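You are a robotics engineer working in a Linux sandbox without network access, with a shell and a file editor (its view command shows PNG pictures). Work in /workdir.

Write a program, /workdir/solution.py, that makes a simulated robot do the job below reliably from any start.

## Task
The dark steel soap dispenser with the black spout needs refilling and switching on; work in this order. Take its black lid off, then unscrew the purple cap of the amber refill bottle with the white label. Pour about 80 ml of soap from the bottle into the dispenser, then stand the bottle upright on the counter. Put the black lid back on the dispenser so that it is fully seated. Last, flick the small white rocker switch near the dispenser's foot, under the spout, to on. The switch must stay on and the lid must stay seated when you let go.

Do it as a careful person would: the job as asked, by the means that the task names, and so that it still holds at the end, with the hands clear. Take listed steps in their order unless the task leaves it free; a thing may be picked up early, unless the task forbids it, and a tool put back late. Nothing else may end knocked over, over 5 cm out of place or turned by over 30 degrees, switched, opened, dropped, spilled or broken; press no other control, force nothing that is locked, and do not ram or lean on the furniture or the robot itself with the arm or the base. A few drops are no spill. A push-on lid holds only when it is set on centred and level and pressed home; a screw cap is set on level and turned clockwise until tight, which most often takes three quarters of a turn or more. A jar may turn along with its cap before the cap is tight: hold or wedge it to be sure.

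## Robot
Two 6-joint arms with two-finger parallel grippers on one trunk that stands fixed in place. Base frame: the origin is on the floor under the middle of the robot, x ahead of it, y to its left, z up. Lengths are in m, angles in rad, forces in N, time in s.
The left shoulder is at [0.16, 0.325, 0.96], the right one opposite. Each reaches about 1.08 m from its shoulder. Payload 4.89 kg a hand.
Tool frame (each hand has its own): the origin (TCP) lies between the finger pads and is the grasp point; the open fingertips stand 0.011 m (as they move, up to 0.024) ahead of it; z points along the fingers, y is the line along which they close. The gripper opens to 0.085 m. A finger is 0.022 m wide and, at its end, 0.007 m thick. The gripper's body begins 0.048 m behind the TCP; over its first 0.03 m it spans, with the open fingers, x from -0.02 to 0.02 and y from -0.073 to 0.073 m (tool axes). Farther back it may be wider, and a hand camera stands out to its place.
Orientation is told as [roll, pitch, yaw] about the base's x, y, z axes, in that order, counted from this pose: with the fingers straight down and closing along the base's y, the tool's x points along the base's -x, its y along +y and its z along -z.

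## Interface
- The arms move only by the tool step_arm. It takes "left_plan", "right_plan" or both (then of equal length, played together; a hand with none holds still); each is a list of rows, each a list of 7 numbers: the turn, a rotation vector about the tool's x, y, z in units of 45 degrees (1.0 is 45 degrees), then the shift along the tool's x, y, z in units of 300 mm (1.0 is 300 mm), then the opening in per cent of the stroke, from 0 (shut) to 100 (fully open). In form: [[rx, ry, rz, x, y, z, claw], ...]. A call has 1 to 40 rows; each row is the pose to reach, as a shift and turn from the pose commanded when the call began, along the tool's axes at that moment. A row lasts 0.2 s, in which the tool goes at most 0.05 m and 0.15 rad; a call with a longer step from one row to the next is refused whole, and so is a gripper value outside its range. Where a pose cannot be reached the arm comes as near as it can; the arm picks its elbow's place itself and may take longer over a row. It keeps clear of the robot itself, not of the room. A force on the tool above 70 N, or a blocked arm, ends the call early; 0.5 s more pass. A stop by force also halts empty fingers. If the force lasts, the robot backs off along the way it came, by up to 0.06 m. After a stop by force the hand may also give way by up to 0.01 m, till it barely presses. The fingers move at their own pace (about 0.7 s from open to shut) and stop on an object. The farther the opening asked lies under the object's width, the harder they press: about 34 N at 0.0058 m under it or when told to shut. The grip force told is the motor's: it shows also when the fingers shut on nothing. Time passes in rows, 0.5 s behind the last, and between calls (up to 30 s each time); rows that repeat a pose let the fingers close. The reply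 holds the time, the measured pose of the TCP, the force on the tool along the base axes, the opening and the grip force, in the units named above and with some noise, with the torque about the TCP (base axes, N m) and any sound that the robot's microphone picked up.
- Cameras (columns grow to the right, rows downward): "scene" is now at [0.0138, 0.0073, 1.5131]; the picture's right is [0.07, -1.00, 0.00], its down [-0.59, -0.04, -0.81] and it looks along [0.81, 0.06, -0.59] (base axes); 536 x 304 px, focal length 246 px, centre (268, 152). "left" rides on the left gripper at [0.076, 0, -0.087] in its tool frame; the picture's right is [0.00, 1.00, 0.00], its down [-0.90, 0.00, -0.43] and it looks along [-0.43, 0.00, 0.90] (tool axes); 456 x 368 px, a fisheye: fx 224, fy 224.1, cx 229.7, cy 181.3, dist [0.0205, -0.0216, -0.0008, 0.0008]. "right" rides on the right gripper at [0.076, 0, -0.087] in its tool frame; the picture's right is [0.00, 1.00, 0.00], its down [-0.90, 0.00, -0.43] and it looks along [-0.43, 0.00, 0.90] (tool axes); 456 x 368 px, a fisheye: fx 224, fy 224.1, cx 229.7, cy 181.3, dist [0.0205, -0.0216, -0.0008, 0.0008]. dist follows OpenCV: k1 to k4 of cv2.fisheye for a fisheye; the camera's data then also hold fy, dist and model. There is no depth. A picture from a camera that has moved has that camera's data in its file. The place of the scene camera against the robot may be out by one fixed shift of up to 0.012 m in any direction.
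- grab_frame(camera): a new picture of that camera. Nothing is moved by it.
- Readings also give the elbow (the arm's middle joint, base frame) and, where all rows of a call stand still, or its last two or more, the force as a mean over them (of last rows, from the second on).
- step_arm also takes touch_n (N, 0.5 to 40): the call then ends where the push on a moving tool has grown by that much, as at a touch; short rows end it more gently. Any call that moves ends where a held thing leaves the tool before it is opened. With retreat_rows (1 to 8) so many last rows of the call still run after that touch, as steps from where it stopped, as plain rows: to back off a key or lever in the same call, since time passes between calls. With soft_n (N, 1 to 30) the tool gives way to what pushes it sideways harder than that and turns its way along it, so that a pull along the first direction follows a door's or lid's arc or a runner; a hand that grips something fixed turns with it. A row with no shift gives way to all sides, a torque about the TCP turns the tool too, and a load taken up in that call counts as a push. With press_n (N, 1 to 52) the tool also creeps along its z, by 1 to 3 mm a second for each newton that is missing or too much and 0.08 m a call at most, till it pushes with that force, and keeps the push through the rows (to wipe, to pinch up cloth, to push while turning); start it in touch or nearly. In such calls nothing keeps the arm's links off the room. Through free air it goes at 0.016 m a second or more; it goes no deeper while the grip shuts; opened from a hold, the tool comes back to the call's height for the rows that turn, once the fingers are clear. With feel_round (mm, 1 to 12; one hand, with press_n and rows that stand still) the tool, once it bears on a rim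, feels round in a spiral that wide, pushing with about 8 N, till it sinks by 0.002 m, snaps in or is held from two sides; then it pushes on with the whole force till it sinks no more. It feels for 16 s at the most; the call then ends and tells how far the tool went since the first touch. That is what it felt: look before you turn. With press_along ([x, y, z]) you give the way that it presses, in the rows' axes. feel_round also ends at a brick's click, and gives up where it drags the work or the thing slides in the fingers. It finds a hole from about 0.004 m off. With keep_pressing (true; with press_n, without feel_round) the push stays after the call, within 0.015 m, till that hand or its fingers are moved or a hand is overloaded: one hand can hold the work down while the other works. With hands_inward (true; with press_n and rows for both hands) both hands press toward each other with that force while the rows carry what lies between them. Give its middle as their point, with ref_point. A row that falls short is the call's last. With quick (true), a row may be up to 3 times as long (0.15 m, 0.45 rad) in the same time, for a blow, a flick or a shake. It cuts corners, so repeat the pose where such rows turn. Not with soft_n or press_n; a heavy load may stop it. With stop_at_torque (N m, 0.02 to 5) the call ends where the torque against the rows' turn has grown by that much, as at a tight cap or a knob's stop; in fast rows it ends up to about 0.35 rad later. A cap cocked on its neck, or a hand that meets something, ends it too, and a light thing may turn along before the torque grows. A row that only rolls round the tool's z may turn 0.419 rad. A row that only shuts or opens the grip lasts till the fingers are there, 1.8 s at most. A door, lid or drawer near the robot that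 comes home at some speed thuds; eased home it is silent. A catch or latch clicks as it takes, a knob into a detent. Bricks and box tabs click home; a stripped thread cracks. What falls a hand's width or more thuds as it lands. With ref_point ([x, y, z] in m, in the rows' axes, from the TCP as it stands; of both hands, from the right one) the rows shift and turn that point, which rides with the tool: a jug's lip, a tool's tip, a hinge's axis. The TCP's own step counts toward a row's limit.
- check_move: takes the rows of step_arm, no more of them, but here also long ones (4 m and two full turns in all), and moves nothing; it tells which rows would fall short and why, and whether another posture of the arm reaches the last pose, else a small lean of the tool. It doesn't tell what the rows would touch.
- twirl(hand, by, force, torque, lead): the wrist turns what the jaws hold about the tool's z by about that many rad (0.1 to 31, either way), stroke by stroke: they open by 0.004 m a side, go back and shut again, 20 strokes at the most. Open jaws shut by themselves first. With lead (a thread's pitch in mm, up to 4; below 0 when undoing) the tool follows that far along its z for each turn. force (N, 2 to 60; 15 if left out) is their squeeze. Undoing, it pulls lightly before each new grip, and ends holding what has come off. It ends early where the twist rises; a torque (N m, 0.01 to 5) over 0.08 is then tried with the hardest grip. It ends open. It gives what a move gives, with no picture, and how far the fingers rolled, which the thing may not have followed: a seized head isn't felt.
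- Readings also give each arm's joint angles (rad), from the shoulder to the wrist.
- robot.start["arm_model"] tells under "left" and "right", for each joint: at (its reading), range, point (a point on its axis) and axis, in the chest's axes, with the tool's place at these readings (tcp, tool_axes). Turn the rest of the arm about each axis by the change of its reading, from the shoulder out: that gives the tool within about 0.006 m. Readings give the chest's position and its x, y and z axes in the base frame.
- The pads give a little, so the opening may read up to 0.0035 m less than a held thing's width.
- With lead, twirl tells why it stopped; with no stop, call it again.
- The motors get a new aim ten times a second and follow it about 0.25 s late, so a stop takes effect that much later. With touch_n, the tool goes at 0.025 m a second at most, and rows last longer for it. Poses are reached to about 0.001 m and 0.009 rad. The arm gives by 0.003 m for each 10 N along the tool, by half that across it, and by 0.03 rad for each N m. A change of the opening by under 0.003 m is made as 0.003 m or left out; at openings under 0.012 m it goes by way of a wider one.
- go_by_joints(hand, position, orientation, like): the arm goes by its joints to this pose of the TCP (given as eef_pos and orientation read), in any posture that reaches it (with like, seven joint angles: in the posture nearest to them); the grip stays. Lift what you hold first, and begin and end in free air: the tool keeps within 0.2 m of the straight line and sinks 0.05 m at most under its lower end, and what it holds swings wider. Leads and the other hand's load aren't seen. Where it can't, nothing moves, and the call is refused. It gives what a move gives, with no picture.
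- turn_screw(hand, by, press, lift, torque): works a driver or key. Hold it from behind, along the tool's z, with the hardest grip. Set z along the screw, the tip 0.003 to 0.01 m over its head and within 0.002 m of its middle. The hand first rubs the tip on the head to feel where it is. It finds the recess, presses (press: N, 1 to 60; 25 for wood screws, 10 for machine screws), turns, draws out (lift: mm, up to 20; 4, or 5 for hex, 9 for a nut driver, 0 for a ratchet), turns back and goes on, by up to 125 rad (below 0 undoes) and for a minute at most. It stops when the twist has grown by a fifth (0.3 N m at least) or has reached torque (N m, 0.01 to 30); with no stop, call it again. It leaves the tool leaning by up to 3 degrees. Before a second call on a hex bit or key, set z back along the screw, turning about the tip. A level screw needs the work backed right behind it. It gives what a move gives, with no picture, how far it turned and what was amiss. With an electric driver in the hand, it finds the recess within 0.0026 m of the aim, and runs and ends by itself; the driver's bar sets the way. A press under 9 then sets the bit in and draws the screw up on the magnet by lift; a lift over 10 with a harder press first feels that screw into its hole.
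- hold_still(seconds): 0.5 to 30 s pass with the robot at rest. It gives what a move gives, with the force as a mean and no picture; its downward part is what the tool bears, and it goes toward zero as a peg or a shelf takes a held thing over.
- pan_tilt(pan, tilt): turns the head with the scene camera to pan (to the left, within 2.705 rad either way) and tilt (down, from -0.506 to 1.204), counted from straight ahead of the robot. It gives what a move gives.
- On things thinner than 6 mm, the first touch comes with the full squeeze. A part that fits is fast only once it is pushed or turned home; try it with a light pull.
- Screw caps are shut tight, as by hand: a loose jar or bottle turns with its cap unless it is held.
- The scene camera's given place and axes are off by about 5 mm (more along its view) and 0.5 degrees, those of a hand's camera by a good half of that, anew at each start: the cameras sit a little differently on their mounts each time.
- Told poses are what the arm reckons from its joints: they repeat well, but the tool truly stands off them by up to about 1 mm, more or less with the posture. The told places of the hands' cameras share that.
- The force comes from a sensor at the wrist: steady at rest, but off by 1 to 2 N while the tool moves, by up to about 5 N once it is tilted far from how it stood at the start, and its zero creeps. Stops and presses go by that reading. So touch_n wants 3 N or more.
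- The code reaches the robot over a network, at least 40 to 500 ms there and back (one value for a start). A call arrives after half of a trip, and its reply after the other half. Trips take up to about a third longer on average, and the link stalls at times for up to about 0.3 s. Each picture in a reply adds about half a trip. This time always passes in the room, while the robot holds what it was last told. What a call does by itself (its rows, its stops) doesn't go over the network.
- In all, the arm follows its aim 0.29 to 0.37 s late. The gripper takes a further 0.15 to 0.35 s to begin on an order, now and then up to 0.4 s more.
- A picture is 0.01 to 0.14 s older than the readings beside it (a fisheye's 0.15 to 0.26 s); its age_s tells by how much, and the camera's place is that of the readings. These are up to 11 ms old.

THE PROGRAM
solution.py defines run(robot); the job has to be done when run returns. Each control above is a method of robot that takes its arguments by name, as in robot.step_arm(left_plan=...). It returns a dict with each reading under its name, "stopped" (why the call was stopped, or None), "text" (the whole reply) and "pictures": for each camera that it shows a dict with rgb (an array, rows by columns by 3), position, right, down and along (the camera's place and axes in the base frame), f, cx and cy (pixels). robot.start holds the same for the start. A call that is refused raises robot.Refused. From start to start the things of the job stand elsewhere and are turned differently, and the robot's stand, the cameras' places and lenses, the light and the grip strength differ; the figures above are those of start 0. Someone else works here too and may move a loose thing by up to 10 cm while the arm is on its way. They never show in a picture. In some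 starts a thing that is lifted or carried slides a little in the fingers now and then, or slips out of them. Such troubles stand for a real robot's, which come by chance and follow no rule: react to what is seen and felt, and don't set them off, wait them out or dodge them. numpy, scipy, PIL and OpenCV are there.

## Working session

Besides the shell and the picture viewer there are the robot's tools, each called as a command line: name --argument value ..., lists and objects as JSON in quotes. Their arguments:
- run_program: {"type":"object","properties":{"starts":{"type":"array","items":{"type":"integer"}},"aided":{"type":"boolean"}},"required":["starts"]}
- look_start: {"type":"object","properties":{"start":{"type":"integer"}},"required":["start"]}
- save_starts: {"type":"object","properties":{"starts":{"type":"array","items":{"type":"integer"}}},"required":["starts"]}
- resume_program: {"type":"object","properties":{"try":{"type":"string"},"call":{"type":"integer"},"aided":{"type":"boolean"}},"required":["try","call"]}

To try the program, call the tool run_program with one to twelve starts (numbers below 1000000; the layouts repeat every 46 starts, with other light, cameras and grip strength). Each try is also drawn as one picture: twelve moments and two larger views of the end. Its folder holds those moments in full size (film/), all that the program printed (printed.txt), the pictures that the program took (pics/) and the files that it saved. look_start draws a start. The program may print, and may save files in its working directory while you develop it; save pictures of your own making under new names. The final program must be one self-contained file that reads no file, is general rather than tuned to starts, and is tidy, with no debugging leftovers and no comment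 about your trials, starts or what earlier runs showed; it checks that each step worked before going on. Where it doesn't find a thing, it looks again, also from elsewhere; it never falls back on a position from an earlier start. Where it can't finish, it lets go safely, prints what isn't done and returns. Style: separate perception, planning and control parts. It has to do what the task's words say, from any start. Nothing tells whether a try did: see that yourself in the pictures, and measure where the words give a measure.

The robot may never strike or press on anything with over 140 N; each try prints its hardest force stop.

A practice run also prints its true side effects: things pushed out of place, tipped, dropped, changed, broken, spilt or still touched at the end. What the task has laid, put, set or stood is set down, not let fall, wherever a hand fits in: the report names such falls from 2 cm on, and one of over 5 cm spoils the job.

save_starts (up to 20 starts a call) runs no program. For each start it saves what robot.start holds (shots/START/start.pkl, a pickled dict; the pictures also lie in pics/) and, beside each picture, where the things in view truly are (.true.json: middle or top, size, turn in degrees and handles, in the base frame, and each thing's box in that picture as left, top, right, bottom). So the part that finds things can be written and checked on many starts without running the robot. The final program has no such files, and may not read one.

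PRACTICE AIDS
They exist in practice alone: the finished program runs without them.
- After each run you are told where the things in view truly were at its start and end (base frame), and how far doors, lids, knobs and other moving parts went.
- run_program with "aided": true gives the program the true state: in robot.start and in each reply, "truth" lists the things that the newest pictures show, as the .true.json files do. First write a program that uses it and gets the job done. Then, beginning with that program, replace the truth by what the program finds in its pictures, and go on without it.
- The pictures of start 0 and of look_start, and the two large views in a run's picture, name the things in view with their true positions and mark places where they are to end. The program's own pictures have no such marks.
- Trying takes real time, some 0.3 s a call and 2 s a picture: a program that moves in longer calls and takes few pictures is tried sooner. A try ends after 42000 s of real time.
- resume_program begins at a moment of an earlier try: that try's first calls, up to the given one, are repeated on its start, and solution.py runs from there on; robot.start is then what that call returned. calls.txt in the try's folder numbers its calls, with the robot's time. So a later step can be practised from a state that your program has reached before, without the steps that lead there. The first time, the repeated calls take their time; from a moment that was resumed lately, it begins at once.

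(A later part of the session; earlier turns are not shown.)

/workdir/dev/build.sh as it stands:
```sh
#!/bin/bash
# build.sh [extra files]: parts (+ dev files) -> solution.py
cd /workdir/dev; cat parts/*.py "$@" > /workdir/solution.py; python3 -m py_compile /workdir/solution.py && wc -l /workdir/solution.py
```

View /workdir/runs/031_start11/film.png

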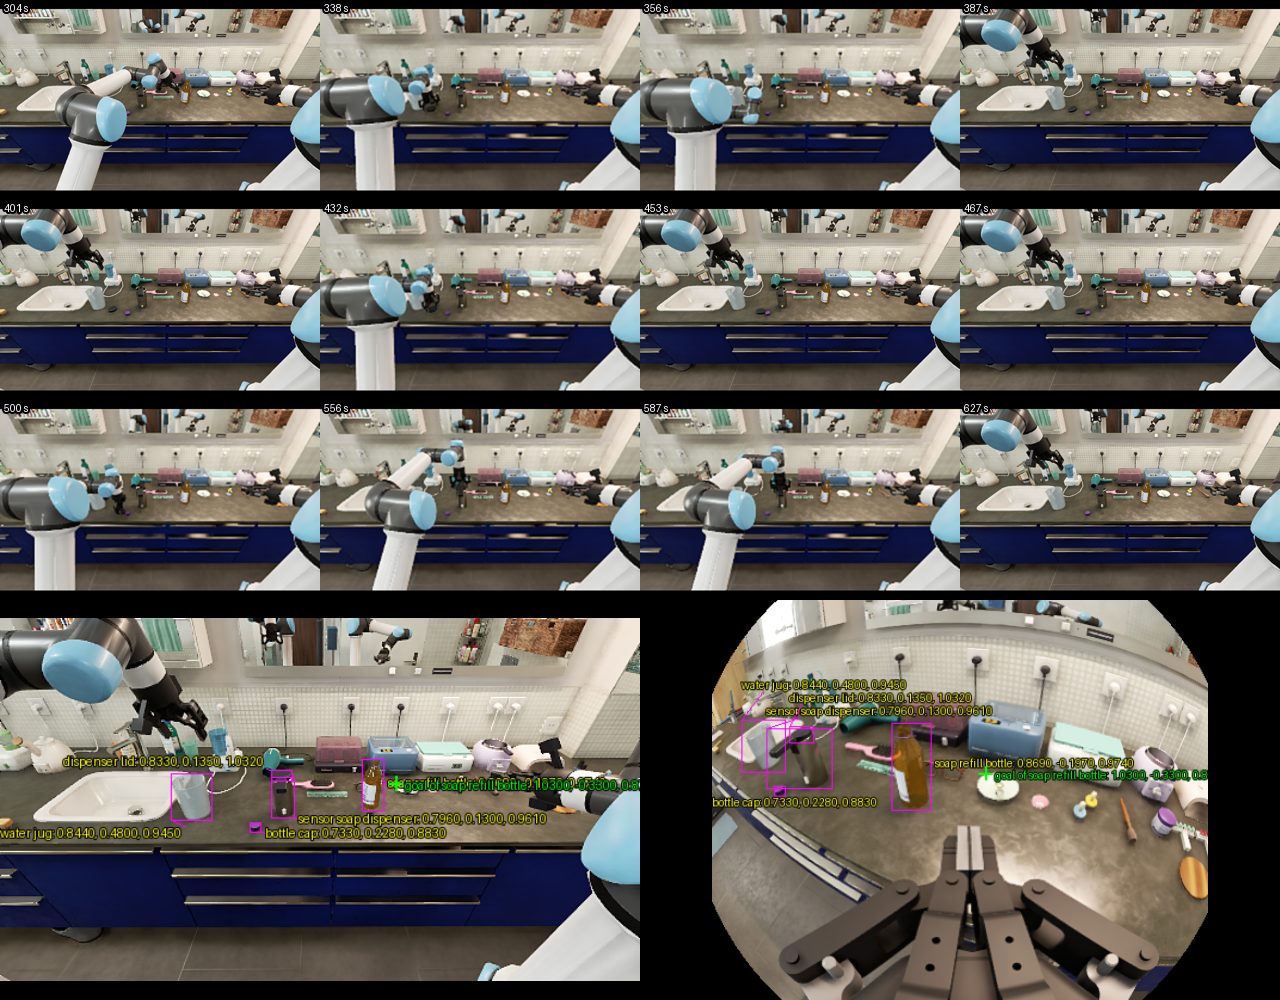

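```bash
cd /workdir/dev && ./build.sh wrap.py && wc -l parts/*.py ../solution.py && cat parts/l_job.py
```

```text
2254 /workdir/solution.py
   118 parts/a_geometry.py
   103 parts/b_shapes.py
    62 parts/c_things.py
   173 parts/d_views.py
   194 parts/e_finding.py
    35 parts/f_soap.py
   101 parts/g_counter.py
   261 parts/h_arms.py
   331 parts/i_plans.py
    85 parts/j_control.py
   266 parts/k_scene.py
   405 parts/l_job.py
  2254 ../solution.py
  4388 total


# ======================================================================================
# The job
# ======================================================================================

WANTED_ML, SHORT_ML = 80.0, 7.0
CLEAR_LEVEL = 4.0  # lead of the best soap level over any other
SETBACKS_ALLOWED = 8
TROUBLES = (Setback, ArithmeticError, LookupError, ValueError, cv2.error)


class Job:
    """The steps. Each can be begun again after `recover`, whatever part of it was done before."""

    def __init__(self, robot):
        self.driver = Driver(robot)
        self.scene = Scene(self.driver, {hand: Arm(robot.start, hand) for hand in OTHER})
        self.hands = Hands(self.driver, self.scene)
        self.home = self.left_at = None  # where the dispenser belongs, and where the robot last left it
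        self.bottle_home = self.first_level = None
        self.tilt_reached, self.pours_failed = 0.0, 0
        self.lid_loose = self.switched = False

    def steps(self):
        return [self.find_things, self.take_lid_off, self.unscrew_cap, self.pour_soap, self.seat_lid,
                self.switch_on, self.put_dispenser_back]

    # ---- finding and making room

    def find_things(self):
        """find the dispenser and the bottle"""
        driver, scene, views = self.driver, self.scene, []
        driver.call("pan_tilt", pan=0.0, tilt=0.62)
        if driver.pose(RIGHT).axes[2, 2] < -0.9:
            driver.move(RIGHT, Pose(np.array([0.45, -0.45, 1.25]), FINGERS_DOWN), 0.04)
            driver.go_by_joints(RIGHT, PARKED[RIGHT], scene.arms[RIGHT].joints(PARKED[RIGHT]))
        for lookouts in LOOKOUTS:
            for hand in OTHER:
                for pose in (lookouts[hand], PARKED[hand]):
                    driver.move(hand, pose, 0.04)
                    if pose is lookouts[hand] or lookouts is LOOKOUTS[0]:
                        views.append(scene.view(hand, WORKSPACE))
            if scene.survey(views + [scene.view("scene", WORKSPACE)]):
                self.home = self.left_at = scene.places["dispenser"]
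                self.bottle_home = scene.places["bottle"].at
                return
        raise Setback("they are not in sight")

    def recover(self):
        """Empties and parks the hands, and finds everything anew."""
        scene, hands, driver = self.scene, self.hands, self.driver
        if not scene.counter:
            return
        last = {name: place.at for name, place in scene.places.items()}
        for hand in OTHER:
            if scene.carried(hand):
                last[scene.loads[hand].name] = driver.pose(hand).at
        self.clear_hands()
        last.update({name: place.at for name, place in scene.places.items()})
        for name in ("dispenser", "bottle"):
            require(hands.find(name, last.get(name, WORKSPACE)), f"the {name} does not stand anywhere in sight")
        self.left_at = self.left_at or scene.places["dispenser"]
        if self.lid_loose:
            scene.places.pop("lid", None)
            scene.reshape("dispenser", OPEN_DISPENSER if hands.find("lid", last.get("lid", last["dispenser"])) else CLOSED_DISPENSER)
        if scene.shapes["bottle"] is OPEN_BOTTLE:
            scene.places.pop("cap", None)
            bottle = scene.places["bottle"]
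            if not hands.find("cap", last.get("cap", bottle.at)) and is_capped(scene.view(RIGHT, bottle.at), bottle):
                scene.reshape("bottle", CAPPED_BOTTLE)

    def clear_hands(self):
        order = sorted(OTHER, key=lambda hand: bool(self.scene.loads[hand]) + (hand == RIGHT) / 2)
        for hand in order:
            self.hands.free(hand)
            self.hands.try_travel(hand, PARKED[hand])
        for hand in order:
            self.hands.park(hand)
            self.driver.grip(hand, WIDE_OPEN)

    def dispenser_home(self):
        """Where the dispenser belongs; if someone else moves it, that place moves along."""
        here = self.scene.places.get("dispenser")
        if not (here and self.left_at):
            return self.home
        return Pose.standing(self.home.at + here.at - self.left_at.at, self.home.yaw + here.yaw - self.left_at.yaw)

    def reserved(self):
        """Balls over the place that the dispenser goes back to."""
        return placed(CARRIED["dispenser"], self.dispenser_home())

    def carry_dispenser(self, place):
        self.home, self.left_at = self.dispenser_home(), None
        self.hands.set_down(LEFT, place)
        self.left_at = self.scene.places["dispenser"]

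    def move_bottle(self, plan):
        self.hands.grasp(RIGHT, "bottle", plan_bottle_grasp)
        place = at_a_pinch(plan, self.scene.world, self.scene.loads[RIGHT])
        self.hands.set_down(RIGHT, require(place, "there is no place for the bottle"))

    def stand_bottle_clear(self, wish, *volumes):
        clear_of = np.vstack([self.reserved(), *volumes])
        self.move_bottle(lambda world, load: plan_bottle_place(world, load, world.spots_for("bottle", wish, clear_of)))
        self.hands.release(RIGHT)

    def bring_within_reach(self, *needs):
        """Moves the dispenser if, and only as far as, the planners in `needs` cannot find a way otherwise."""
        world = self.scene.world.without_arms()
        if not all(need(world.having(bottle=None)) for need in needs):
            self.clear_hands()
            place = require(at_a_pinch(plan_dispenser_place, world, needs), "the dispenser is out of reach")
            self.hands.grasp(LEFT, "dispenser", lambda world: plan_body_grip(world, place))
            self.carry_dispenser(place)
            self.hands.release(LEFT)
            self.hands.park(LEFT)

    # ---- opening

    def take_lid_off(self):
        """take the lid off"""
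        scene, hands, driver = self.scene, self.hands, self.driver
        if "lid" in scene.places:
            return
        self.bring_within_reach(plan_steadying, plan_pour, plan_twist_place)
        if not plan_steadying(scene.world):
            hold = require(at_a_pinch(plan_steadying, scene.world.having(bottle=None)), "there is no room to hold the dispenser")
            swept = scene.world.with_arm(RIGHT, way_in(hold, STANDOFF[RIGHT]), WIDE_OPEN).bulk[RIGHT]
            self.stand_bottle_clear(scene.places["bottle"].at, swept)
        hands.grasp(RIGHT, "dispenser", plan_steadying)
        hands.approach(LEFT, "dispenser", plan_lid_pull)
        hands.close(LEFT, "lid", scene.places["dispenser"] @ LID_SEAT)
        self.lid_loose = True
        driver.push(LEFT, UP * 0.035, 0.0015)
        scene.check_load(LEFT)
        require(abs(driver.force(LEFT)[2]) < 4, "the lid does not come off")
        scene.reshape("dispenser", OPEN_DISPENSER)
        self.lay_lid_aside()
        hands.release(RIGHT)
        hands.park(LEFT)

    def lay_lid_aside(self):
        """Lays the lid toward the left arm, clear of the places that the dispenser and the bottle will need."""
        scene = self.scene
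        twist_place = plan_twist_place(scene.world.without_arms().having(bottle=None))
        keep = [self.reserved()] + ([[(*twist_place.at, 0.06)]] if twist_place else [])
        self.hands.lay_aside(LEFT, scene.places["dispenser"].at + 0.16 * heading(deg(125)), np.vstack(keep), plan_lid_pick)
        scene.track("lid", LEFT)

    def unscrew_cap(self):
        """unscrew the cap"""
        scene, hands, driver = self.scene, self.hands, self.driver
        if self.first_level is None:
            self.first_level = self.gauge_full_bottle()
        if scene.shapes["bottle"] is OPEN_BOTTLE:
            return
        self.bring_within_reach(plan_twist_place)
        hands.grasp(RIGHT, "bottle", plan_bottle_grasp)
        if not plan_twist(scene.world):
            self.move_bottle(plan_twist_place)
        hands.approach(LEFT, "bottle", plan_twist, CAP_STANDOFF)
        off = any("still held" in driver.call("twirl", hand=LEFT, by=-7, force=30, torque=2, lead=-3)["text"] for _ in range(3))
        require(off, "the cap does not come off its thread")
        scene.reshape("bottle", OPEN_BOTTLE)
        hands.close(LEFT, "cap", Pose(driver.pose(LEFT).at - UP * (CAP_GRIP_HEIGHT - CAP_BOTTOM)))
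        driver.move(LEFT, driver.pose(LEFT).raised(0.022), 0.004, touch_n=8)
        scene.check_load(LEFT)
        hands.lay_aside(LEFT, scene.places["bottle"].at + 0.12 * heading(deg(90)), self.reserved())

    # ---- pouring

    def gauge_soap(self, highest):
        """The level in the standing bottle and how clearly it shows, from one side after another."""
        scene, sightings, level, lead = self.scene, [], 0.0, 0.0
        for hand in (RIGHT, LEFT):
            self.hands.park(OTHER[hand])
            for _ in self.hands.visit(hand, plan_looks(scene.world, hand, scene.places["bottle"].at + UP * 0.05, 0.26, deg(58))):
                place = scene.track("bottle", hand)
                if shows_inside(scene.seen_in["bottle"][-1], place):
                    sightings.append((scene.seen_in["bottle"][-1], place))
                    level, lead = measure_level(sightings, highest)
                if len(sightings) >= (2 if lead >= CLEAR_LEVEL else 3):
                    self.hands.park(LEFT)
                    return level, lead
        self.hands.park(LEFT)
        return level, lead

    def gauge_full_bottle(self):
        """Turns the label out of the way if need be."""
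        scene, hands = self.scene, self.hands
        for _ in range(3):
            level, lead = self.gauge_soap(0.11)
            if lead >= CLEAR_LEVEL / 2:
                return level
            hands.grasp(RIGHT, "bottle", lambda world: plan_bottle_grasp(world, SWINGS_DOWN))
            self.move_bottle(plan_bottle_turn)
            hands.release(RIGHT)
        raise Setback("the soap's level does not show")

    def pour_soap(self):
        """pour the soap and stand the bottle on the counter"""
        keep = (self.first_level - BOTTLE_FLOOR) * ML_PER_METRE - WANTED_ML
        tilt = tilt_leaving(keep)
        for _ in range(4):
            if self.tilt_reached:
                level, lead = self.gauge_soap(self.first_level + 0.002)
                left = (level - BOTTLE_FLOOR) * ML_PER_METRE
                if lead < CLEAR_LEVEL / 2 or left < max(keep, 0) + SHORT_ML or self.tilt_reached >= STEEPEST:
                    self.hands.park(RIGHT)
                    return
                tilt = min(self.tilt_reached + tilt_leaving(keep) - tilt_leaving(left), STEEPEST)
            self.tip_bottle(tilt)
            self.stand_bottle()
        raise Setback("too little soap comes out")

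    def tip_bottle(self, tilt):
        """Rolls the bottle over the dispenser to the angle at which all but the wanted amount stays in."""
        scene, hands, driver = self.scene, self.hands, self.driver
        self.bring_within_reach(plan_pour)
        hands.grasp(RIGHT, "bottle", plan_bottle_grasp)
        dispenser = scene.places["dispenser"]
        plan = at_a_pinch(plan_watched_pour, scene.world, scene.loads[RIGHT], driver.pose(RIGHT), self.pours_failed)
        pour, looks = require(plan, "there is no room to pour")
        self.pours_failed += 1
        require(next(hands.visit(LEFT, looks), None), "there is no view of the dispenser")
        self.confirm_dispenser(dispenser)
        hands.travel(RIGHT, pour.pose(scene.places["dispenser"], hands.lift(RIGHT).seat, 0.0))
        tilts = [0.0, deg(60), deg(85), tilt]
        try:
            for start, end in zip(tilts, tilts[1:]):
                self.roll_bottle(pour, start, end, scene.check_load(RIGHT).seat, self.confirm_dispenser(dispenser))
            self.tilt_reached, self.pours_failed = tilt, self.pours_failed - 1
            driver.wait(12)
        finally:
            self.right_bottle(pour)

    def confirm_dispenser(self, planned_for):
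        place = self.scene.track("dispenser", LEFT)
        require(planned_for.gap_to(place)[0] < 0.02, "the dispenser has been moved")
        return place

    def roll_bottle(self, pour, start, end, seat, dispenser):
        tilts = np.linspace(start, end, int(abs(end - start) / deg(4)) + 2)
        self.driver.follow(RIGHT, [pour.pose(dispenser, seat, tilt) for tilt in tilts])

    def right_bottle(self, pour):
        """Rolls the bottle back the way it came, pausing for the last drops."""
        if self.scene.holds(RIGHT, "bottle"):
            seat = self.scene.loads[RIGHT].seat
            tilt = (self.driver.pose(RIGHT) @ seat).lean
            dispenser = Pose(self.driver.pose(RIGHT).at - pour.pose(Pose(np.zeros(3)), seat, tilt).at)
            self.roll_bottle(pour, tilt, min(tilt, deg(75)), seat, dispenser)
            self.driver.wait(1.5)
            self.roll_bottle(pour, min(tilt, deg(75)), 0.0, seat, dispenser)

    def stand_bottle(self):
        """Stands the bottle about where it was, but clear of the hand's way to the switch."""
        scene = self.scene
        switching = plan_switching(scene.world.having(bottle=None))
        keep = [np.array([(*scene.places[name].at, 0.13) for name in ("dispenser", "lid") if name in scene.places])]
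        if switching:
            keep.append(scene.world.with_arm(RIGHT, switching[2].sweep(switching[1]), 0.0).bulk[RIGHT])
        self.stand_bottle_clear(self.bottle_home, *keep)

    # ---- closing and switching on

    def seat_lid(self):
        """put the lid back on"""
        scene, hands, driver = self.scene, self.hands, self.driver
        if not self.lid_loose:
            return
        self.take_lid_off()
        self.bring_within_reach(plan_lid_fetch, plan_lid_pull)
        if not at_a_pinch(plan_lid_pick, scene.world):
            scene.put("lid", scene.places["lid"].turned(UP * np.pi))  # the oval fits either way round
        if not at_a_pinch(plan_lid_pick, scene.world):
            hands.grasp(LEFT, "lid", plan_lid_fetch)
            self.lay_lid_aside()
        hands.grasp(LEFT, "lid", plan_lid_pick)
        if is_upturned(scene.seen_in["lid"], scene.places["lid"]):
            self.turn_lid_over()
            raise Setback("the lid lay upside down")
        hands.lift(LEFT)
        scene.put("dispenser", scene.places["dispenser"])
        for aside, height in ((0.05, 0.045), (0.035, 0.035), (0.0, 0.03)):
            over = scene.places["dispenser"] @ LID_SEAT @ scene.check_load(LEFT).seat.inverse()
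            if hands.try_travel(LEFT, over.shifted(UP * height - aside * unit(over.axes[:, 0] * [1, 1, 0]))) or not aside:
                scene.track("dispenser", LEFT)
        require(any(self.press_lid(offset) for offset in [np.zeros(3), *ring([0.003], 0.0, count=6)]), "the lid does not snap on")
        self.lid_loose = False
        scene.reshape("dispenser", CLOSED_DISPENSER)
        hands.release(LEFT)

    def turn_lid_over(self):
        """Takes the held lid anew at a slant, stands it on its edge past the upright, and lets it tip over."""
        scene, hands, driver = self.scene, self.hands, self.driver
        hands.lay_aside(LEFT, scene.places["lid"].at, self.reserved(), plan_overturning_grip)
        hands.grasp(LEFT, "lid", plan_overturning_grip)
        load = hands.lift(LEFT)
        driver.move(LEFT, driver.pose(LEFT).raised(LID_RADII[0]), 0.01)
        place = at_a_pinch(plan_overturning, scene.world, load, driver.pose(LEFT))
        hands.set_down(LEFT, require(place, "there is no room to turn the lid over"))
        hands.release(LEFT)

    def press_lid(self, offset):
        """Sets the lid on the rim and presses harder and harder; tells whether it snapped in or holds against a pull."""
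        scene, hands, driver = self.scene, self.hands, self.driver
        goal = scene.places["dispenser"] @ LID_SEAT.shifted(offset) @ scene.check_load(LEFT).seat.inverse()
        require(driver.pose(LEFT).gap_to(goal)[0] < 0.05, "the dispenser has been moved")
        driver.move(LEFT, goal.raised(0.015), 0.008)
        driver.move(LEFT, goal.raised(0.01), 0.008)
        require(driver.push(LEFT, -UP * 0.022, 0.0012, touch_n=4), "the lid did not meet the rim")
        driver.sounds.clear()
        for newtons in (18, 30, 48):
            hands.bear_down(LEFT, newtons)
            if "snap" in driver.sounds:
                hands.bear_down(LEFT, 3)
                return True
        hands.bear_down(LEFT, 3)
        if driver.push(LEFT, UP * 0.008, 0.001, touch_n=5) and driver.force(LEFT)[2] < -1.5:
            hands.bear_down(LEFT, 30)
            hands.bear_down(LEFT, 3)
            return True
        return False

    def switch_on(self):
        """flick the switch on"""
        scene, hands, driver = self.scene, self.hands, self.driver
        if self.switched:
            return
        hands.grasp(LEFT, "dispenser", lambda world: (plan_switching(world) or [None])[0])
        _, place, poke = require(at_a_pinch(plan_switching, scene.world, [driver.pose(LEFT)]), "the switch is out of reach")
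        if max(place.gap_to(scene.places["dispenser"])) > 0.001:
            self.carry_dispenser(place)
        driver.grip(RIGHT, 0.0)
        hands.bear_down(LEFT, 12)
        for back in (0.07, 0.03):
            hands.travel(RIGHT, poke.ready(scene.places["dispenser"]).backed(back))
            scene.track("dispenser", RIGHT, close=True)
        driver.move(RIGHT, poke.ready(scene.places["dispenser"]).backed(0.03))
        for hold, push, higher in ((12, 10, 0.0), (28, 20, 0.0), (28, 20, 0.003), (45, 36, 0.001)):
            hands.bear_down(LEFT, hold)
            if self.poke_switch(poke, push, higher):
                break
        driver.move(RIGHT, poke.ready(scene.places["dispenser"]).backed(0.09))
        hands.bear_down(LEFT, 3)
        require(self.switched, "the switch did not click")
        scene.sensor_live = True
        hands.park(RIGHT)

    def poke_switch(self, poke, newtons, higher):
        driver, dispenser = self.driver, self.scene.places["dispenser"].raised(higher)
        driver.sounds.clear()
        driver.push(RIGHT, poke.ready(dispenser).at - driver.pose(RIGHT).at, 0.005, touch_n=6)
        driver.push(RIGHT, poke.pose(dispenser, 0.009 + 0.0003 * newtons).at - driver.pose(RIGHT).at, 0.001, touch_n=newtons)
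        self.switched = "click" in driver.sounds
        driver.move(RIGHT, poke.pose(dispenser, -0.018), 0.008)
        return self.switched

    def put_dispenser_back(self):
        """leave the dispenser where it stood, with the hands clear"""
        scene, hands = self.scene, self.hands
        home = self.dispenser_home()
        distance, angle = scene.places["dispenser"].gap_to(home)
        if distance > 0.015 or angle > deg(8):
            if scene.loads[LEFT] and moving_room(scene.world.having(beam=None), self.driver.pose(LEFT), home, setting_room) < MARGIN:
                hands.release(LEFT)
            if not scene.loads[LEFT]:
                home = require(at_a_pinch(plan_way_home, scene.world.having(beam=None), home), "its place is out of reach")
                hands.grasp(LEFT, "dispenser", lambda world: plan_body_grip(world.having(beam=None), home))
            self.carry_dispenser(home)
        if scene.loads[LEFT]:
            hands.release(LEFT)
        scene.track("dispenser", LEFT)
        hands.park(LEFT)

    def give_up(self):
        """Sets down what is still held, straight down if need be, and takes the hands away."""
        for hand in OTHER if self.scene.counter else ():
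            with contextlib.suppress(*TROUBLES):
                self.hands.free(hand)
            with contextlib.suppress(*TROUBLES):
                if self.scene.loads[hand]:
                    any(self.driver.push(hand, -UP * 0.06, touch_n=4) for _ in range(6))
                    self.hands.release(hand)
                self.hands.park(hand)


def run(robot):
    job = Job(robot)
    pending, setbacks, upset = job.steps(), 0, False
    while pending:
        try:
            if upset:
                job.recover()
            upset = False
            pending[0]()
            pending.pop(0)
        except TROUBLES as trouble:
            setbacks, upset = setbacks + 1, True
            if setbacks > SETBACKS_ALLOWED:
                job.give_up()
                print(f"Stopped: {trouble}. Not done: {'; '.join(step.__doc__ for step in pending)}.")
                return
```

run_program --starts '[16,17,18,19,20,21]' --aided true

```text
start 16: the program ran to its end; ended at 386 s after 205 calls; force stops 0; side effects: none; picture: runs/032_start16/film.png
truly, at the start (base frame, m): sensor soap dispenser middle [0.708, 0.156, 0.961], turned -162.0 degrees; soap refill bottle middle [0.725, -0.108, 0.974], turned -115.0 degrees; counter top [0.98, -0.38, 0.875], turned -180.0 degrees; bottle cap middle [0.725, -0.108, 1.068], turned -115.0 degrees; dispenser lid middle [0.72, 0.12, 1.032], turned -162.0 degrees
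truly, at the end (base frame, m): sensor soap dispenser middle [0.71, 0.152, 0.961], turned -162.0 degrees; soap refill bottle middle [0.724, -0.106, 0.974], turned -115.0 degrees; counter top [0.98, -0.38, 0.875], turned -180.0 degrees; dispenser lid middle [0.722, 0.117, 1.032], turned -163.0 degrees; water jug middle [0.782, 0.428, 0.945], turned 20.0 degrees
truly, parts that move: care chest top drawer slides from 0 (shut) to 360 (open) mm: 0 at the start, 0 to 0 on the way, 0 at the end; care chest middle drawer slides from 0 (shut) to 360 (open) mm: 0 at the start, 0 to 0 on the way, 0 at the end; hair dryer switch slides from 0 (shut) to 22 (open) mm: 0 at the start, 0 to 0 on the way, 0 at the end; flosser dial turns from 0 (shut) to 160 (open) degrees: 0 at the start, 0 to 0 on the way, 0 at the end; jet button slides from 0 (shut) to 3 (open) mm: -0 at the start, -0 to -0 on the way, -0 at the end; dispenser switch turns from -9 (shut) to 9 (open) degrees: -9 at the start, -9 to 9 on the way, 9 at the end; makeup chest top drawer slides from 0 (shut) to 360 (open) mm: 0 at the start, 0 to 0 on the way, 0 at the end; makeup chest middle drawer slides from 0 (shut) to 360 (open) mm: 0 at the start, 0 to 0 on the way, 0 at the end

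start 17: the program ran to its end; ended at 322 s after 176 calls; force stops 0; side effects: none; picture: runs/032_start17/film.png
truly, at the start (base frame, m): sensor soap dispenser middle [0.75, 0.16, 0.961], turned -80.0 degrees; soap refill bottle middle [0.793, -0.378, 0.974], turned 159.0 degrees; counter top [1.03, -0.38, 0.875], turned 180.0 degrees; bottle cap middle [0.793, -0.378, 1.068], turned 159.0 degrees
truly, at the end (base frame, m): sensor soap dispenser middle [0.753, 0.161, 0.961], turned -81.0 degrees; soap refill bottle middle [0.793, -0.379, 0.974], turned 164.0 degrees; counter top [1.03, -0.38, 0.875], turned 180.0 degrees; dispenser lid middle [0.79, 0.167, 1.032], turned -80.0 degrees; water jug middle [0.832, 0.428, 0.945], turned 20.0 degrees; bottle cap middle [0.795, 0.313, 0.883], turned 78.0 degrees
truly, parts that move: care chest top drawer slides from 0 (shut) to 360 (open) mm: 0 at the start, 0 to 0 on the way, 0 at the end; care chest middle drawer slides from 0 (shut) to 360 (open) mm: 0 at the start, 0 to 0 on the way, 0 at the end; dispenser switch turns from -9 (shut) to 9 (open) degrees: -9 at the start, -9 to 9 on the way, 9 at the end; hair dryer switch slides from 0 (shut) to 22 (open) mm: 0 at the start, 0 to 0 on the way, 0 at the end; flosser dial turns from 0 (shut) to 160 (open) degrees: 0 at the start, 0 to 0 on the way, 0 at the end; makeup chest top drawer slides from 0 (shut) to 360 (open) mm: 0 at the start, 0 to 0 on the way, 0 at the end; makeup chest middle drawer slides from 0 (shut) to 360 (open) mm: 0 at the start, 0 to 0 on the way, 0 at the end; roller switch turns from -9 (shut) to 9 (open) degrees: -9 at the start, -9 to -9 on the way, -9 at the end

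start 18: the program ran to its end; ended at 375 s after 190 calls; force stops 0; side effects: none; picture: runs/032_start18/film.png
truly, at the start (base frame, m): sensor soap dispenser middle [0.77, 0.215, 0.961], turned 135.0 degrees; soap refill bottle middle [0.831, -0.355, 0.974], turned 179.0 degrees; counter top [1.03, -0.33, 0.875], turned -180.0 degrees; dispenser lid middle [0.744, 0.189, 1.032], turned 135.0 degrees
truly, at the end (base frame, m): sensor soap dispenser middle [0.77, 0.218, 0.961], turned 134.0 degrees; soap refill bottle middle [0.83, -0.356, 0.974], turned 178.0 degrees; counter top [1.03, -0.33, 0.875], turned -180.0 degrees; dispenser lid middle [0.743, 0.192, 1.032], turned 133.0 degrees; water jug middle [0.832, 0.478, 0.945], turned 20.0 degrees
truly, parts that move: care chest top drawer slides from 0 (shut) to 360 (open) mm: 0 at the start, 0 to 0 on the way, 0 at the end; care chest middle drawer slides from 0 (shut) to 360 (open) mm: 0 at the start, 0 to 0 on the way, 0 at the end; flosser dial turns from 0 (shut) to 160 (open) degrees: 0 at the start, 0 to 0 on the way, 0 at the end; dispenser switch turns from -9 (shut) to 9 (open) degrees: -9 at the start, -9 to 9 on the way, 9 at the end; jet button slides from 0 (shut) to 3 (open) mm: -0 at the start, -0 to -0 on the way, -0 at the end; makeup chest top drawer slides from 0 (shut) to 360 (open) mm: 0 at the start, 0 to 0 on the way, 0 at the end; makeup chest middle drawer slides from 0 (shut) to 360 (open) mm: 0 at the start, 0 to 0 on the way, 0 at the end; cleaner button slides from 0 (shut) to 3 (open) mm: -0 at the start, -0 to -0 on the way, -0 at the end

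start 19: the program ran to its end; ended at 467 s after 235 calls; force stops 0; side effects: reading glasses was pushed out of place; picture: runs/032_start19/film.png
truly, at the start (base frame, m): sensor soap dispenser middle [0.782, 0.145, 0.961], turned 71.0 degrees; soap refill bottle middle [0.772, -0.054, 0.974], turned -69.0 degrees; counter top [0.98, -0.38, 0.875], turned -180.0 degrees
truly, at the end (base frame, m): sensor soap dispenser middle [0.784, 0.14, 0.961], turned 70.0 degrees; soap refill bottle middle [0.972, -0.175, 0.974], turned -169.0 degrees; counter top [0.98, -0.38, 0.875], turned -180.0 degrees; dispenser lid middle [0.748, 0.153, 1.032], turned 68.0 degrees; water jug middle [0.782, 0.428, 0.945], turned 20.0 degrees; bottle cap middle [0.657, 0.132, 0.883], turned 126.0 degrees; reading glasses middle [0.89, -0.298, 0.896], turned -42.0 degrees
truly, parts that move: care chest top drawer slides from 0 (shut) to 360 (open) mm: 0 at the start, 0 to 0 on the way, 0 at the end; care chest middle drawer slides from 0 (shut) to 360 (open) mm: 0 at the start, 0 to 0 on the way, 0 at the end; hair dryer switch slides from 0 (shut) to 22 (open) mm: 0 at the start, 0 to 0 on the way, 0 at the end; flosser dial turns from 0 (shut) to 160 (open) degrees: 0 at the start, 0 to 0 on the way, 0 at the end; makeup chest top drawer slides from 0 (shut) to 360 (open) mm: 0 at the start, 0 to 0 on the way, 0 at the end; dispenser switch turns from -9 (shut) to 9 (open) degrees: -9 at the start, -9 to 9 on the way, 9 at the end; roller switch turns from -9 (shut) to 9 (open) degrees: -9 at the start, -9 to -9 on the way, -9 at the end; makeup chest middle drawer slides from 0 (shut) to 360 (open) mm: 0 at the start, 0 to 0 on the way, 0 at the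 end

start 20: the program ran to its end; ended at 356 s after 201 calls; force stops 0; side effects: none; picture: runs/032_start20/film.png
truly, at the start (base frame, m): sensor soap dispenser middle [0.76, 0.101, 0.961], turned 49.0 degrees; soap refill bottle middle [0.736, -0.174, 0.974], turned -108.0 degrees; counter top [0.98, -0.33, 0.875], turned -180.0 degrees; bottle cap middle [0.736, -0.174, 1.068], turned -108.0 degrees
truly, at the end (base frame, m): sensor soap dispenser middle [0.759, 0.101, 0.961], turned 49.0 degrees; soap refill bottle middle [0.834, -0.116, 0.974], turned -174.0 degrees; counter top [0.98, -0.33, 0.875], turned -180.0 degrees; dispenser lid middle [0.731, 0.126, 1.032], turned 48.0 degrees; water jug middle [0.782, 0.478, 0.945], turned 20.0 degrees; bottle cap middle [0.769, 0.217, 0.883], turned -90.0 degrees
truly, parts that move: care chest top drawer slides from 0 (shut) to 360 (open) mm: 0 at the start, 0 to 0 on the way, 0 at the end; care chest middle drawer slides from 0 (shut) to 360 (open) mm: 0 at the start, 0 to 0 on the way, 0 at the end; roller switch turns from -9 (shut) to 9 (open) degrees: -9 at the start, -9 to -9 on the way, -9 at the end; flosser dial turns from 0 (shut) to 160 (open) degrees: 0 at the start, 0 to 0 on the way, 0 at the end; makeup chest top drawer slides from 0 (shut) to 360 (open) mm: 0 at the start, 0 to 0 on the way, 0 at the end; makeup chest middle drawer slides from 0 (shut) to 360 (open) mm: 0 at the start, 0 to 0 on the way, 0 at the end; dispenser switch turns from -9 (shut) to 9 (open) degrees: -9 at the start, -9 to 9 on the way, 9 at the end; jet button slides from 0 (shut) to 3 (open) mm: -0 at the start, -0 to -0 on the way, -0 at the end

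start 21: the program ran to its end; ended at 366 s after 198 calls; force stops 0; side effects: none; picture: runs/032_start21/film.png
truly, at the start (base frame, m): sensor soap dispenser middle [0.833, -0.003, 0.961], turned 20.0 degrees; soap refill bottle middle [0.711, -0.088, 0.974], turned 23.0 degrees; counter top [1.03, -0.33, 0.875], turned -180.0 degrees; bottle cap middle [0.711, -0.088, 1.068], turned 23.0 degrees
truly, at the end (base frame, m): sensor soap dispenser middle [0.833, -0.001, 0.961], turned 20.0 degrees; soap refill bottle middle [0.791, -0.228, 0.974], turned 6.0 degrees; counter top [1.03, -0.33, 0.875], turned -180.0 degrees; water jug middle [0.832, 0.478, 0.945], turned 20.0 degrees; dispenser lid middle [0.82, 0.034, 1.032], turned 21.0 degrees
truly, parts that move: makeup chest top drawer slides from 0 (shut) to 360 (open) mm: 0 at the start, 0 to 0 on the way, 0 at the end; roller switch turns from -9 (shut) to 9 (open) degrees: -9 at the start, -9 to -9 on the way, -9 at the end; care chest top drawer slides from 0 (shut) to 360 (open) mm: 0 at the start, 0 to 0 on the way, 0 at the end; makeup chest middle drawer slides from 0 (shut) to 360 (open) mm: 0 at the start, 0 to 0 on the way, 0 at the end; dispenser switch turns from -9 (shut) to 9 (open) degrees: -9 at the start, -9 to 9 on the way, 9 at the end; care chest middle drawer slides from 0 (shut) to 360 (open) mm: 0 at the start, 0 to 0 on the way, 0 at the end; hair dryer switch slides from 0 (shut) to 22 (open) mm: 0 at the start, 0 to 0 on the way, 0 at the end; cleaner button slides from 0 (shut) to 3 (open) mm: -0 at the start, -0 to -0 on the way, -0 at the end
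```

```bash
cd /workdir/dev && cat lg.sh; ./lg.sh 032
```

```text
#!/bin/bash
# compact log: drops good track/load lines
for d in /workdir/runs/$1*; do echo "#### $(basename $d)"; python3 - $d/log.txt <<'P'
import sys,re
out=[]
for l in open(sys.argv[1]):
    l=l.rstrip()
    m=re.search(r'(track|load) .* s ([\d.]+) sh.*err \[([-\d.]+), ([-\d.]+), ([-\d.]+)\]',l)
    if m and float(m[2])>=.4 and max(abs(float(m[k])) for k in (3,4,5))<(4.5 if 'bottle' in l else 3.2): continue
    if re.search(r'\] (set down|close|bear|==|survey)|heard: pop|still held',l) and 'SETBACK' not in l:
        if '==' in l: out.append('|'+l.split('== ')[1][:6]+'@'+l[1:].split()[0])
        continue
    if re.search(r'moved .* \[-?[0-4]\.0, -?[0-4]\.0, -?\d\.0\]|moved dispenser lid \[-?[01]\.0, -?[01]\.0, 3\d\.0\]',l): continue
    if 'about' in l and re.search(r'\[-?[0-4]\.0, -?[0-4]\.0, -?\d\.0\]',l) and float(re.search(r'-> ([\d.]+)',l)[1])>=.42: continue
    if 'heard' in l and ('snap' in l or 'click' in l) and 'thud' not in l: out.append(' '+re.search(r'heard: ([^\']*)',l)[1]); continue
    if re.search(r'\] (gauge|tipped|poke|carried)',l): out.append(' '+l.split('] ',1)[1]); continue
    if not l.strip() or re.match(r'\s+(try:|step\(\)|raise|return )|.*Traceback',l): continue
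    out.append('\n'+re.sub(r'\s+',' ',l)[:150])
print(''.join(out))
P
done
#### 032_start16
|find_t@0|take_l@12
[14 27] track dispenser right v5 s 0.73 sh 1.00 err [-0.3, -3.8, -0.5] yaw -0.6 lean 0.0
[16 29] track dispenser right v6 s 0.73 sh 1.00 err [0.2, -3.8, 0.0] yaw -0.8 lean 0.0
[18 32] track dispenser right v7 s 0.67 sh 1.00 err [0.6, -3.5, 0.1] yaw -0.7 lean 0.0
[20 35] track dispenser right v8 s 0.58 sh 0.73 err [0.8, -3.2, 0.1] yaw -0.7 lean 0.0|unscre@45 gauge 33.6 5.8 v24|pour_s@95 tipped 121.0 gauge 13.6 0.7 v56|seat_l@140
[157 306] track dispenser left v65 s 0.30 sh 0.80 err [-0.1, 0.7, 0.1] yaw -0.4 lean 0.0 2.7s snap|switch@178 click poke 72.0 10 0.0 True|put_di@201
#### 032_start17
|find_t@0|take_l@12|unscre@45 gauge 33.1 13.5 v19|pour_s@80 tipped 122.9 gauge 13.0 1.2 v44|seat_l@112
[129 242] track dispenser left v53 s 0.21 sh 1.00 err [-1.0, 0.4, -0.0] yaw 0.9 lean 0.0 2.5s
[134 246] about dispenser left v55 0.41 -> 0.41 [-1.0, -0.0, -0.0]
[134 246] track dispenser left v57 s 0.17 sh 1.00 err [-0.4, 0.4, -0.0] yaw 1.2 lean 0.0 2.4s snap|switch@149 click poke 65.0 10 0.0 True|put_di@172
#### 032_start18
|find_t@0|take_l@12|unscre@45 gauge 32.1 7.0 v19|pour_s@80 tipped 125.0 gauge 14.1 0.5 v44|seat_l@112
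[129 268] track dispenser left v53 s 0.23 sh 1.00 err [0.3, -0.7, -0.5] yaw -1.1 lean 0.0 2.3s
[134 273] track dispenser left v57 s 0.31 sh 1.00 err [0.4, -0.6, -0.5] yaw 0.1 lean 0.0 2.5s
[138 278] SLID lid [-0.2, -0.1, 3.6] 0.2 s 0.71 snap|switch@152 carried disp to [0.0, 0.0, 0.0] 75.0 click poke 65.0 10 0.0 True|put_di@181 carried disp to [0.0, 0.0, 0.0] 0.0
#### 032_start19
|find_t@0|take_l@12|unscre@43 gauge 32.1 1.4 v24 gauge 33.7 6.8 v36
[112 232] moved bottle cap [0.0, 0.0, 23.0] -144.0 -144.0|pour_s@120 tipped 120.6
[141 304] load bottle v57 s 0.49 sh 0.66 w 0.0627 err [1.7, 0.1, -5.6] yaw lean 1.1 seat [-100.6, -1.3, 11.8]
[143 306] load bottle v58 s 0.42 sh 0.67 w 0.062 err [1.1, 0.3, -10.2] yaw lean 0.4 seat [-98.9, -1.4, 13.1]
[145 308] load bottle v59 s 0.38 sh 0.66 w 0.0631 err [0.1, -0.2, -10.2] yaw lean 0.8 seat [-99.1, -0.9, 12.2] gauge 12.7 0.5 v63|seat_l@159
[175 363] SLID lid [-0.1, 0.1, 7.0] 2.1 s 0.74 snap|switch@195 carried disp to [0.0, 0.0, -0.0] -15.0 click poke -65.0 10 0.0 True|put_di@226 carried disp to [0.0, 0.0, 0.0] 0.0
#### 032_start20
|find_t@0|take_l@12|unscre@45 gauge 0.0 0.0 v24 gauge 33.1 12.2 v31
[98 176] moved bottle cap [0.0, 0.0, 22.0] -178.0 -178.0
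[104 192] SLID cap [0.2, 0.0, -3.2] 0.0 s 0.64|pour_s@107 tipped 123.0
[128 247] SLID bottle [-4.0, 0.2, -0.6] 1.0 s 0.72 gauge 14.9 0.9 v54|seat_l@139
[156 287] track dispenser left v63 s 0.16 sh 1.00 err [-1.2, -0.3, -0.9] yaw 0.1 lean 0.0 2.6s snap|switch@175 click poke -72.0 10 0.0 True|put_di@197
#### 032_start21
|find_t@0|take_l@12|unscre@62 gauge 32.7 9.7 v26|pour_s@100 tipped 124.3 gauge 13.4 1.0 v52|seat_l@135
[152 292] track dispenser left v61 s 0.37 sh 1.00 err [-0.0, -0.3, 1.3] yaw 0.1 lean 0.0 2.6s snap|switch@171 click poke -65.0 10 0.0 True|put_di@194
```

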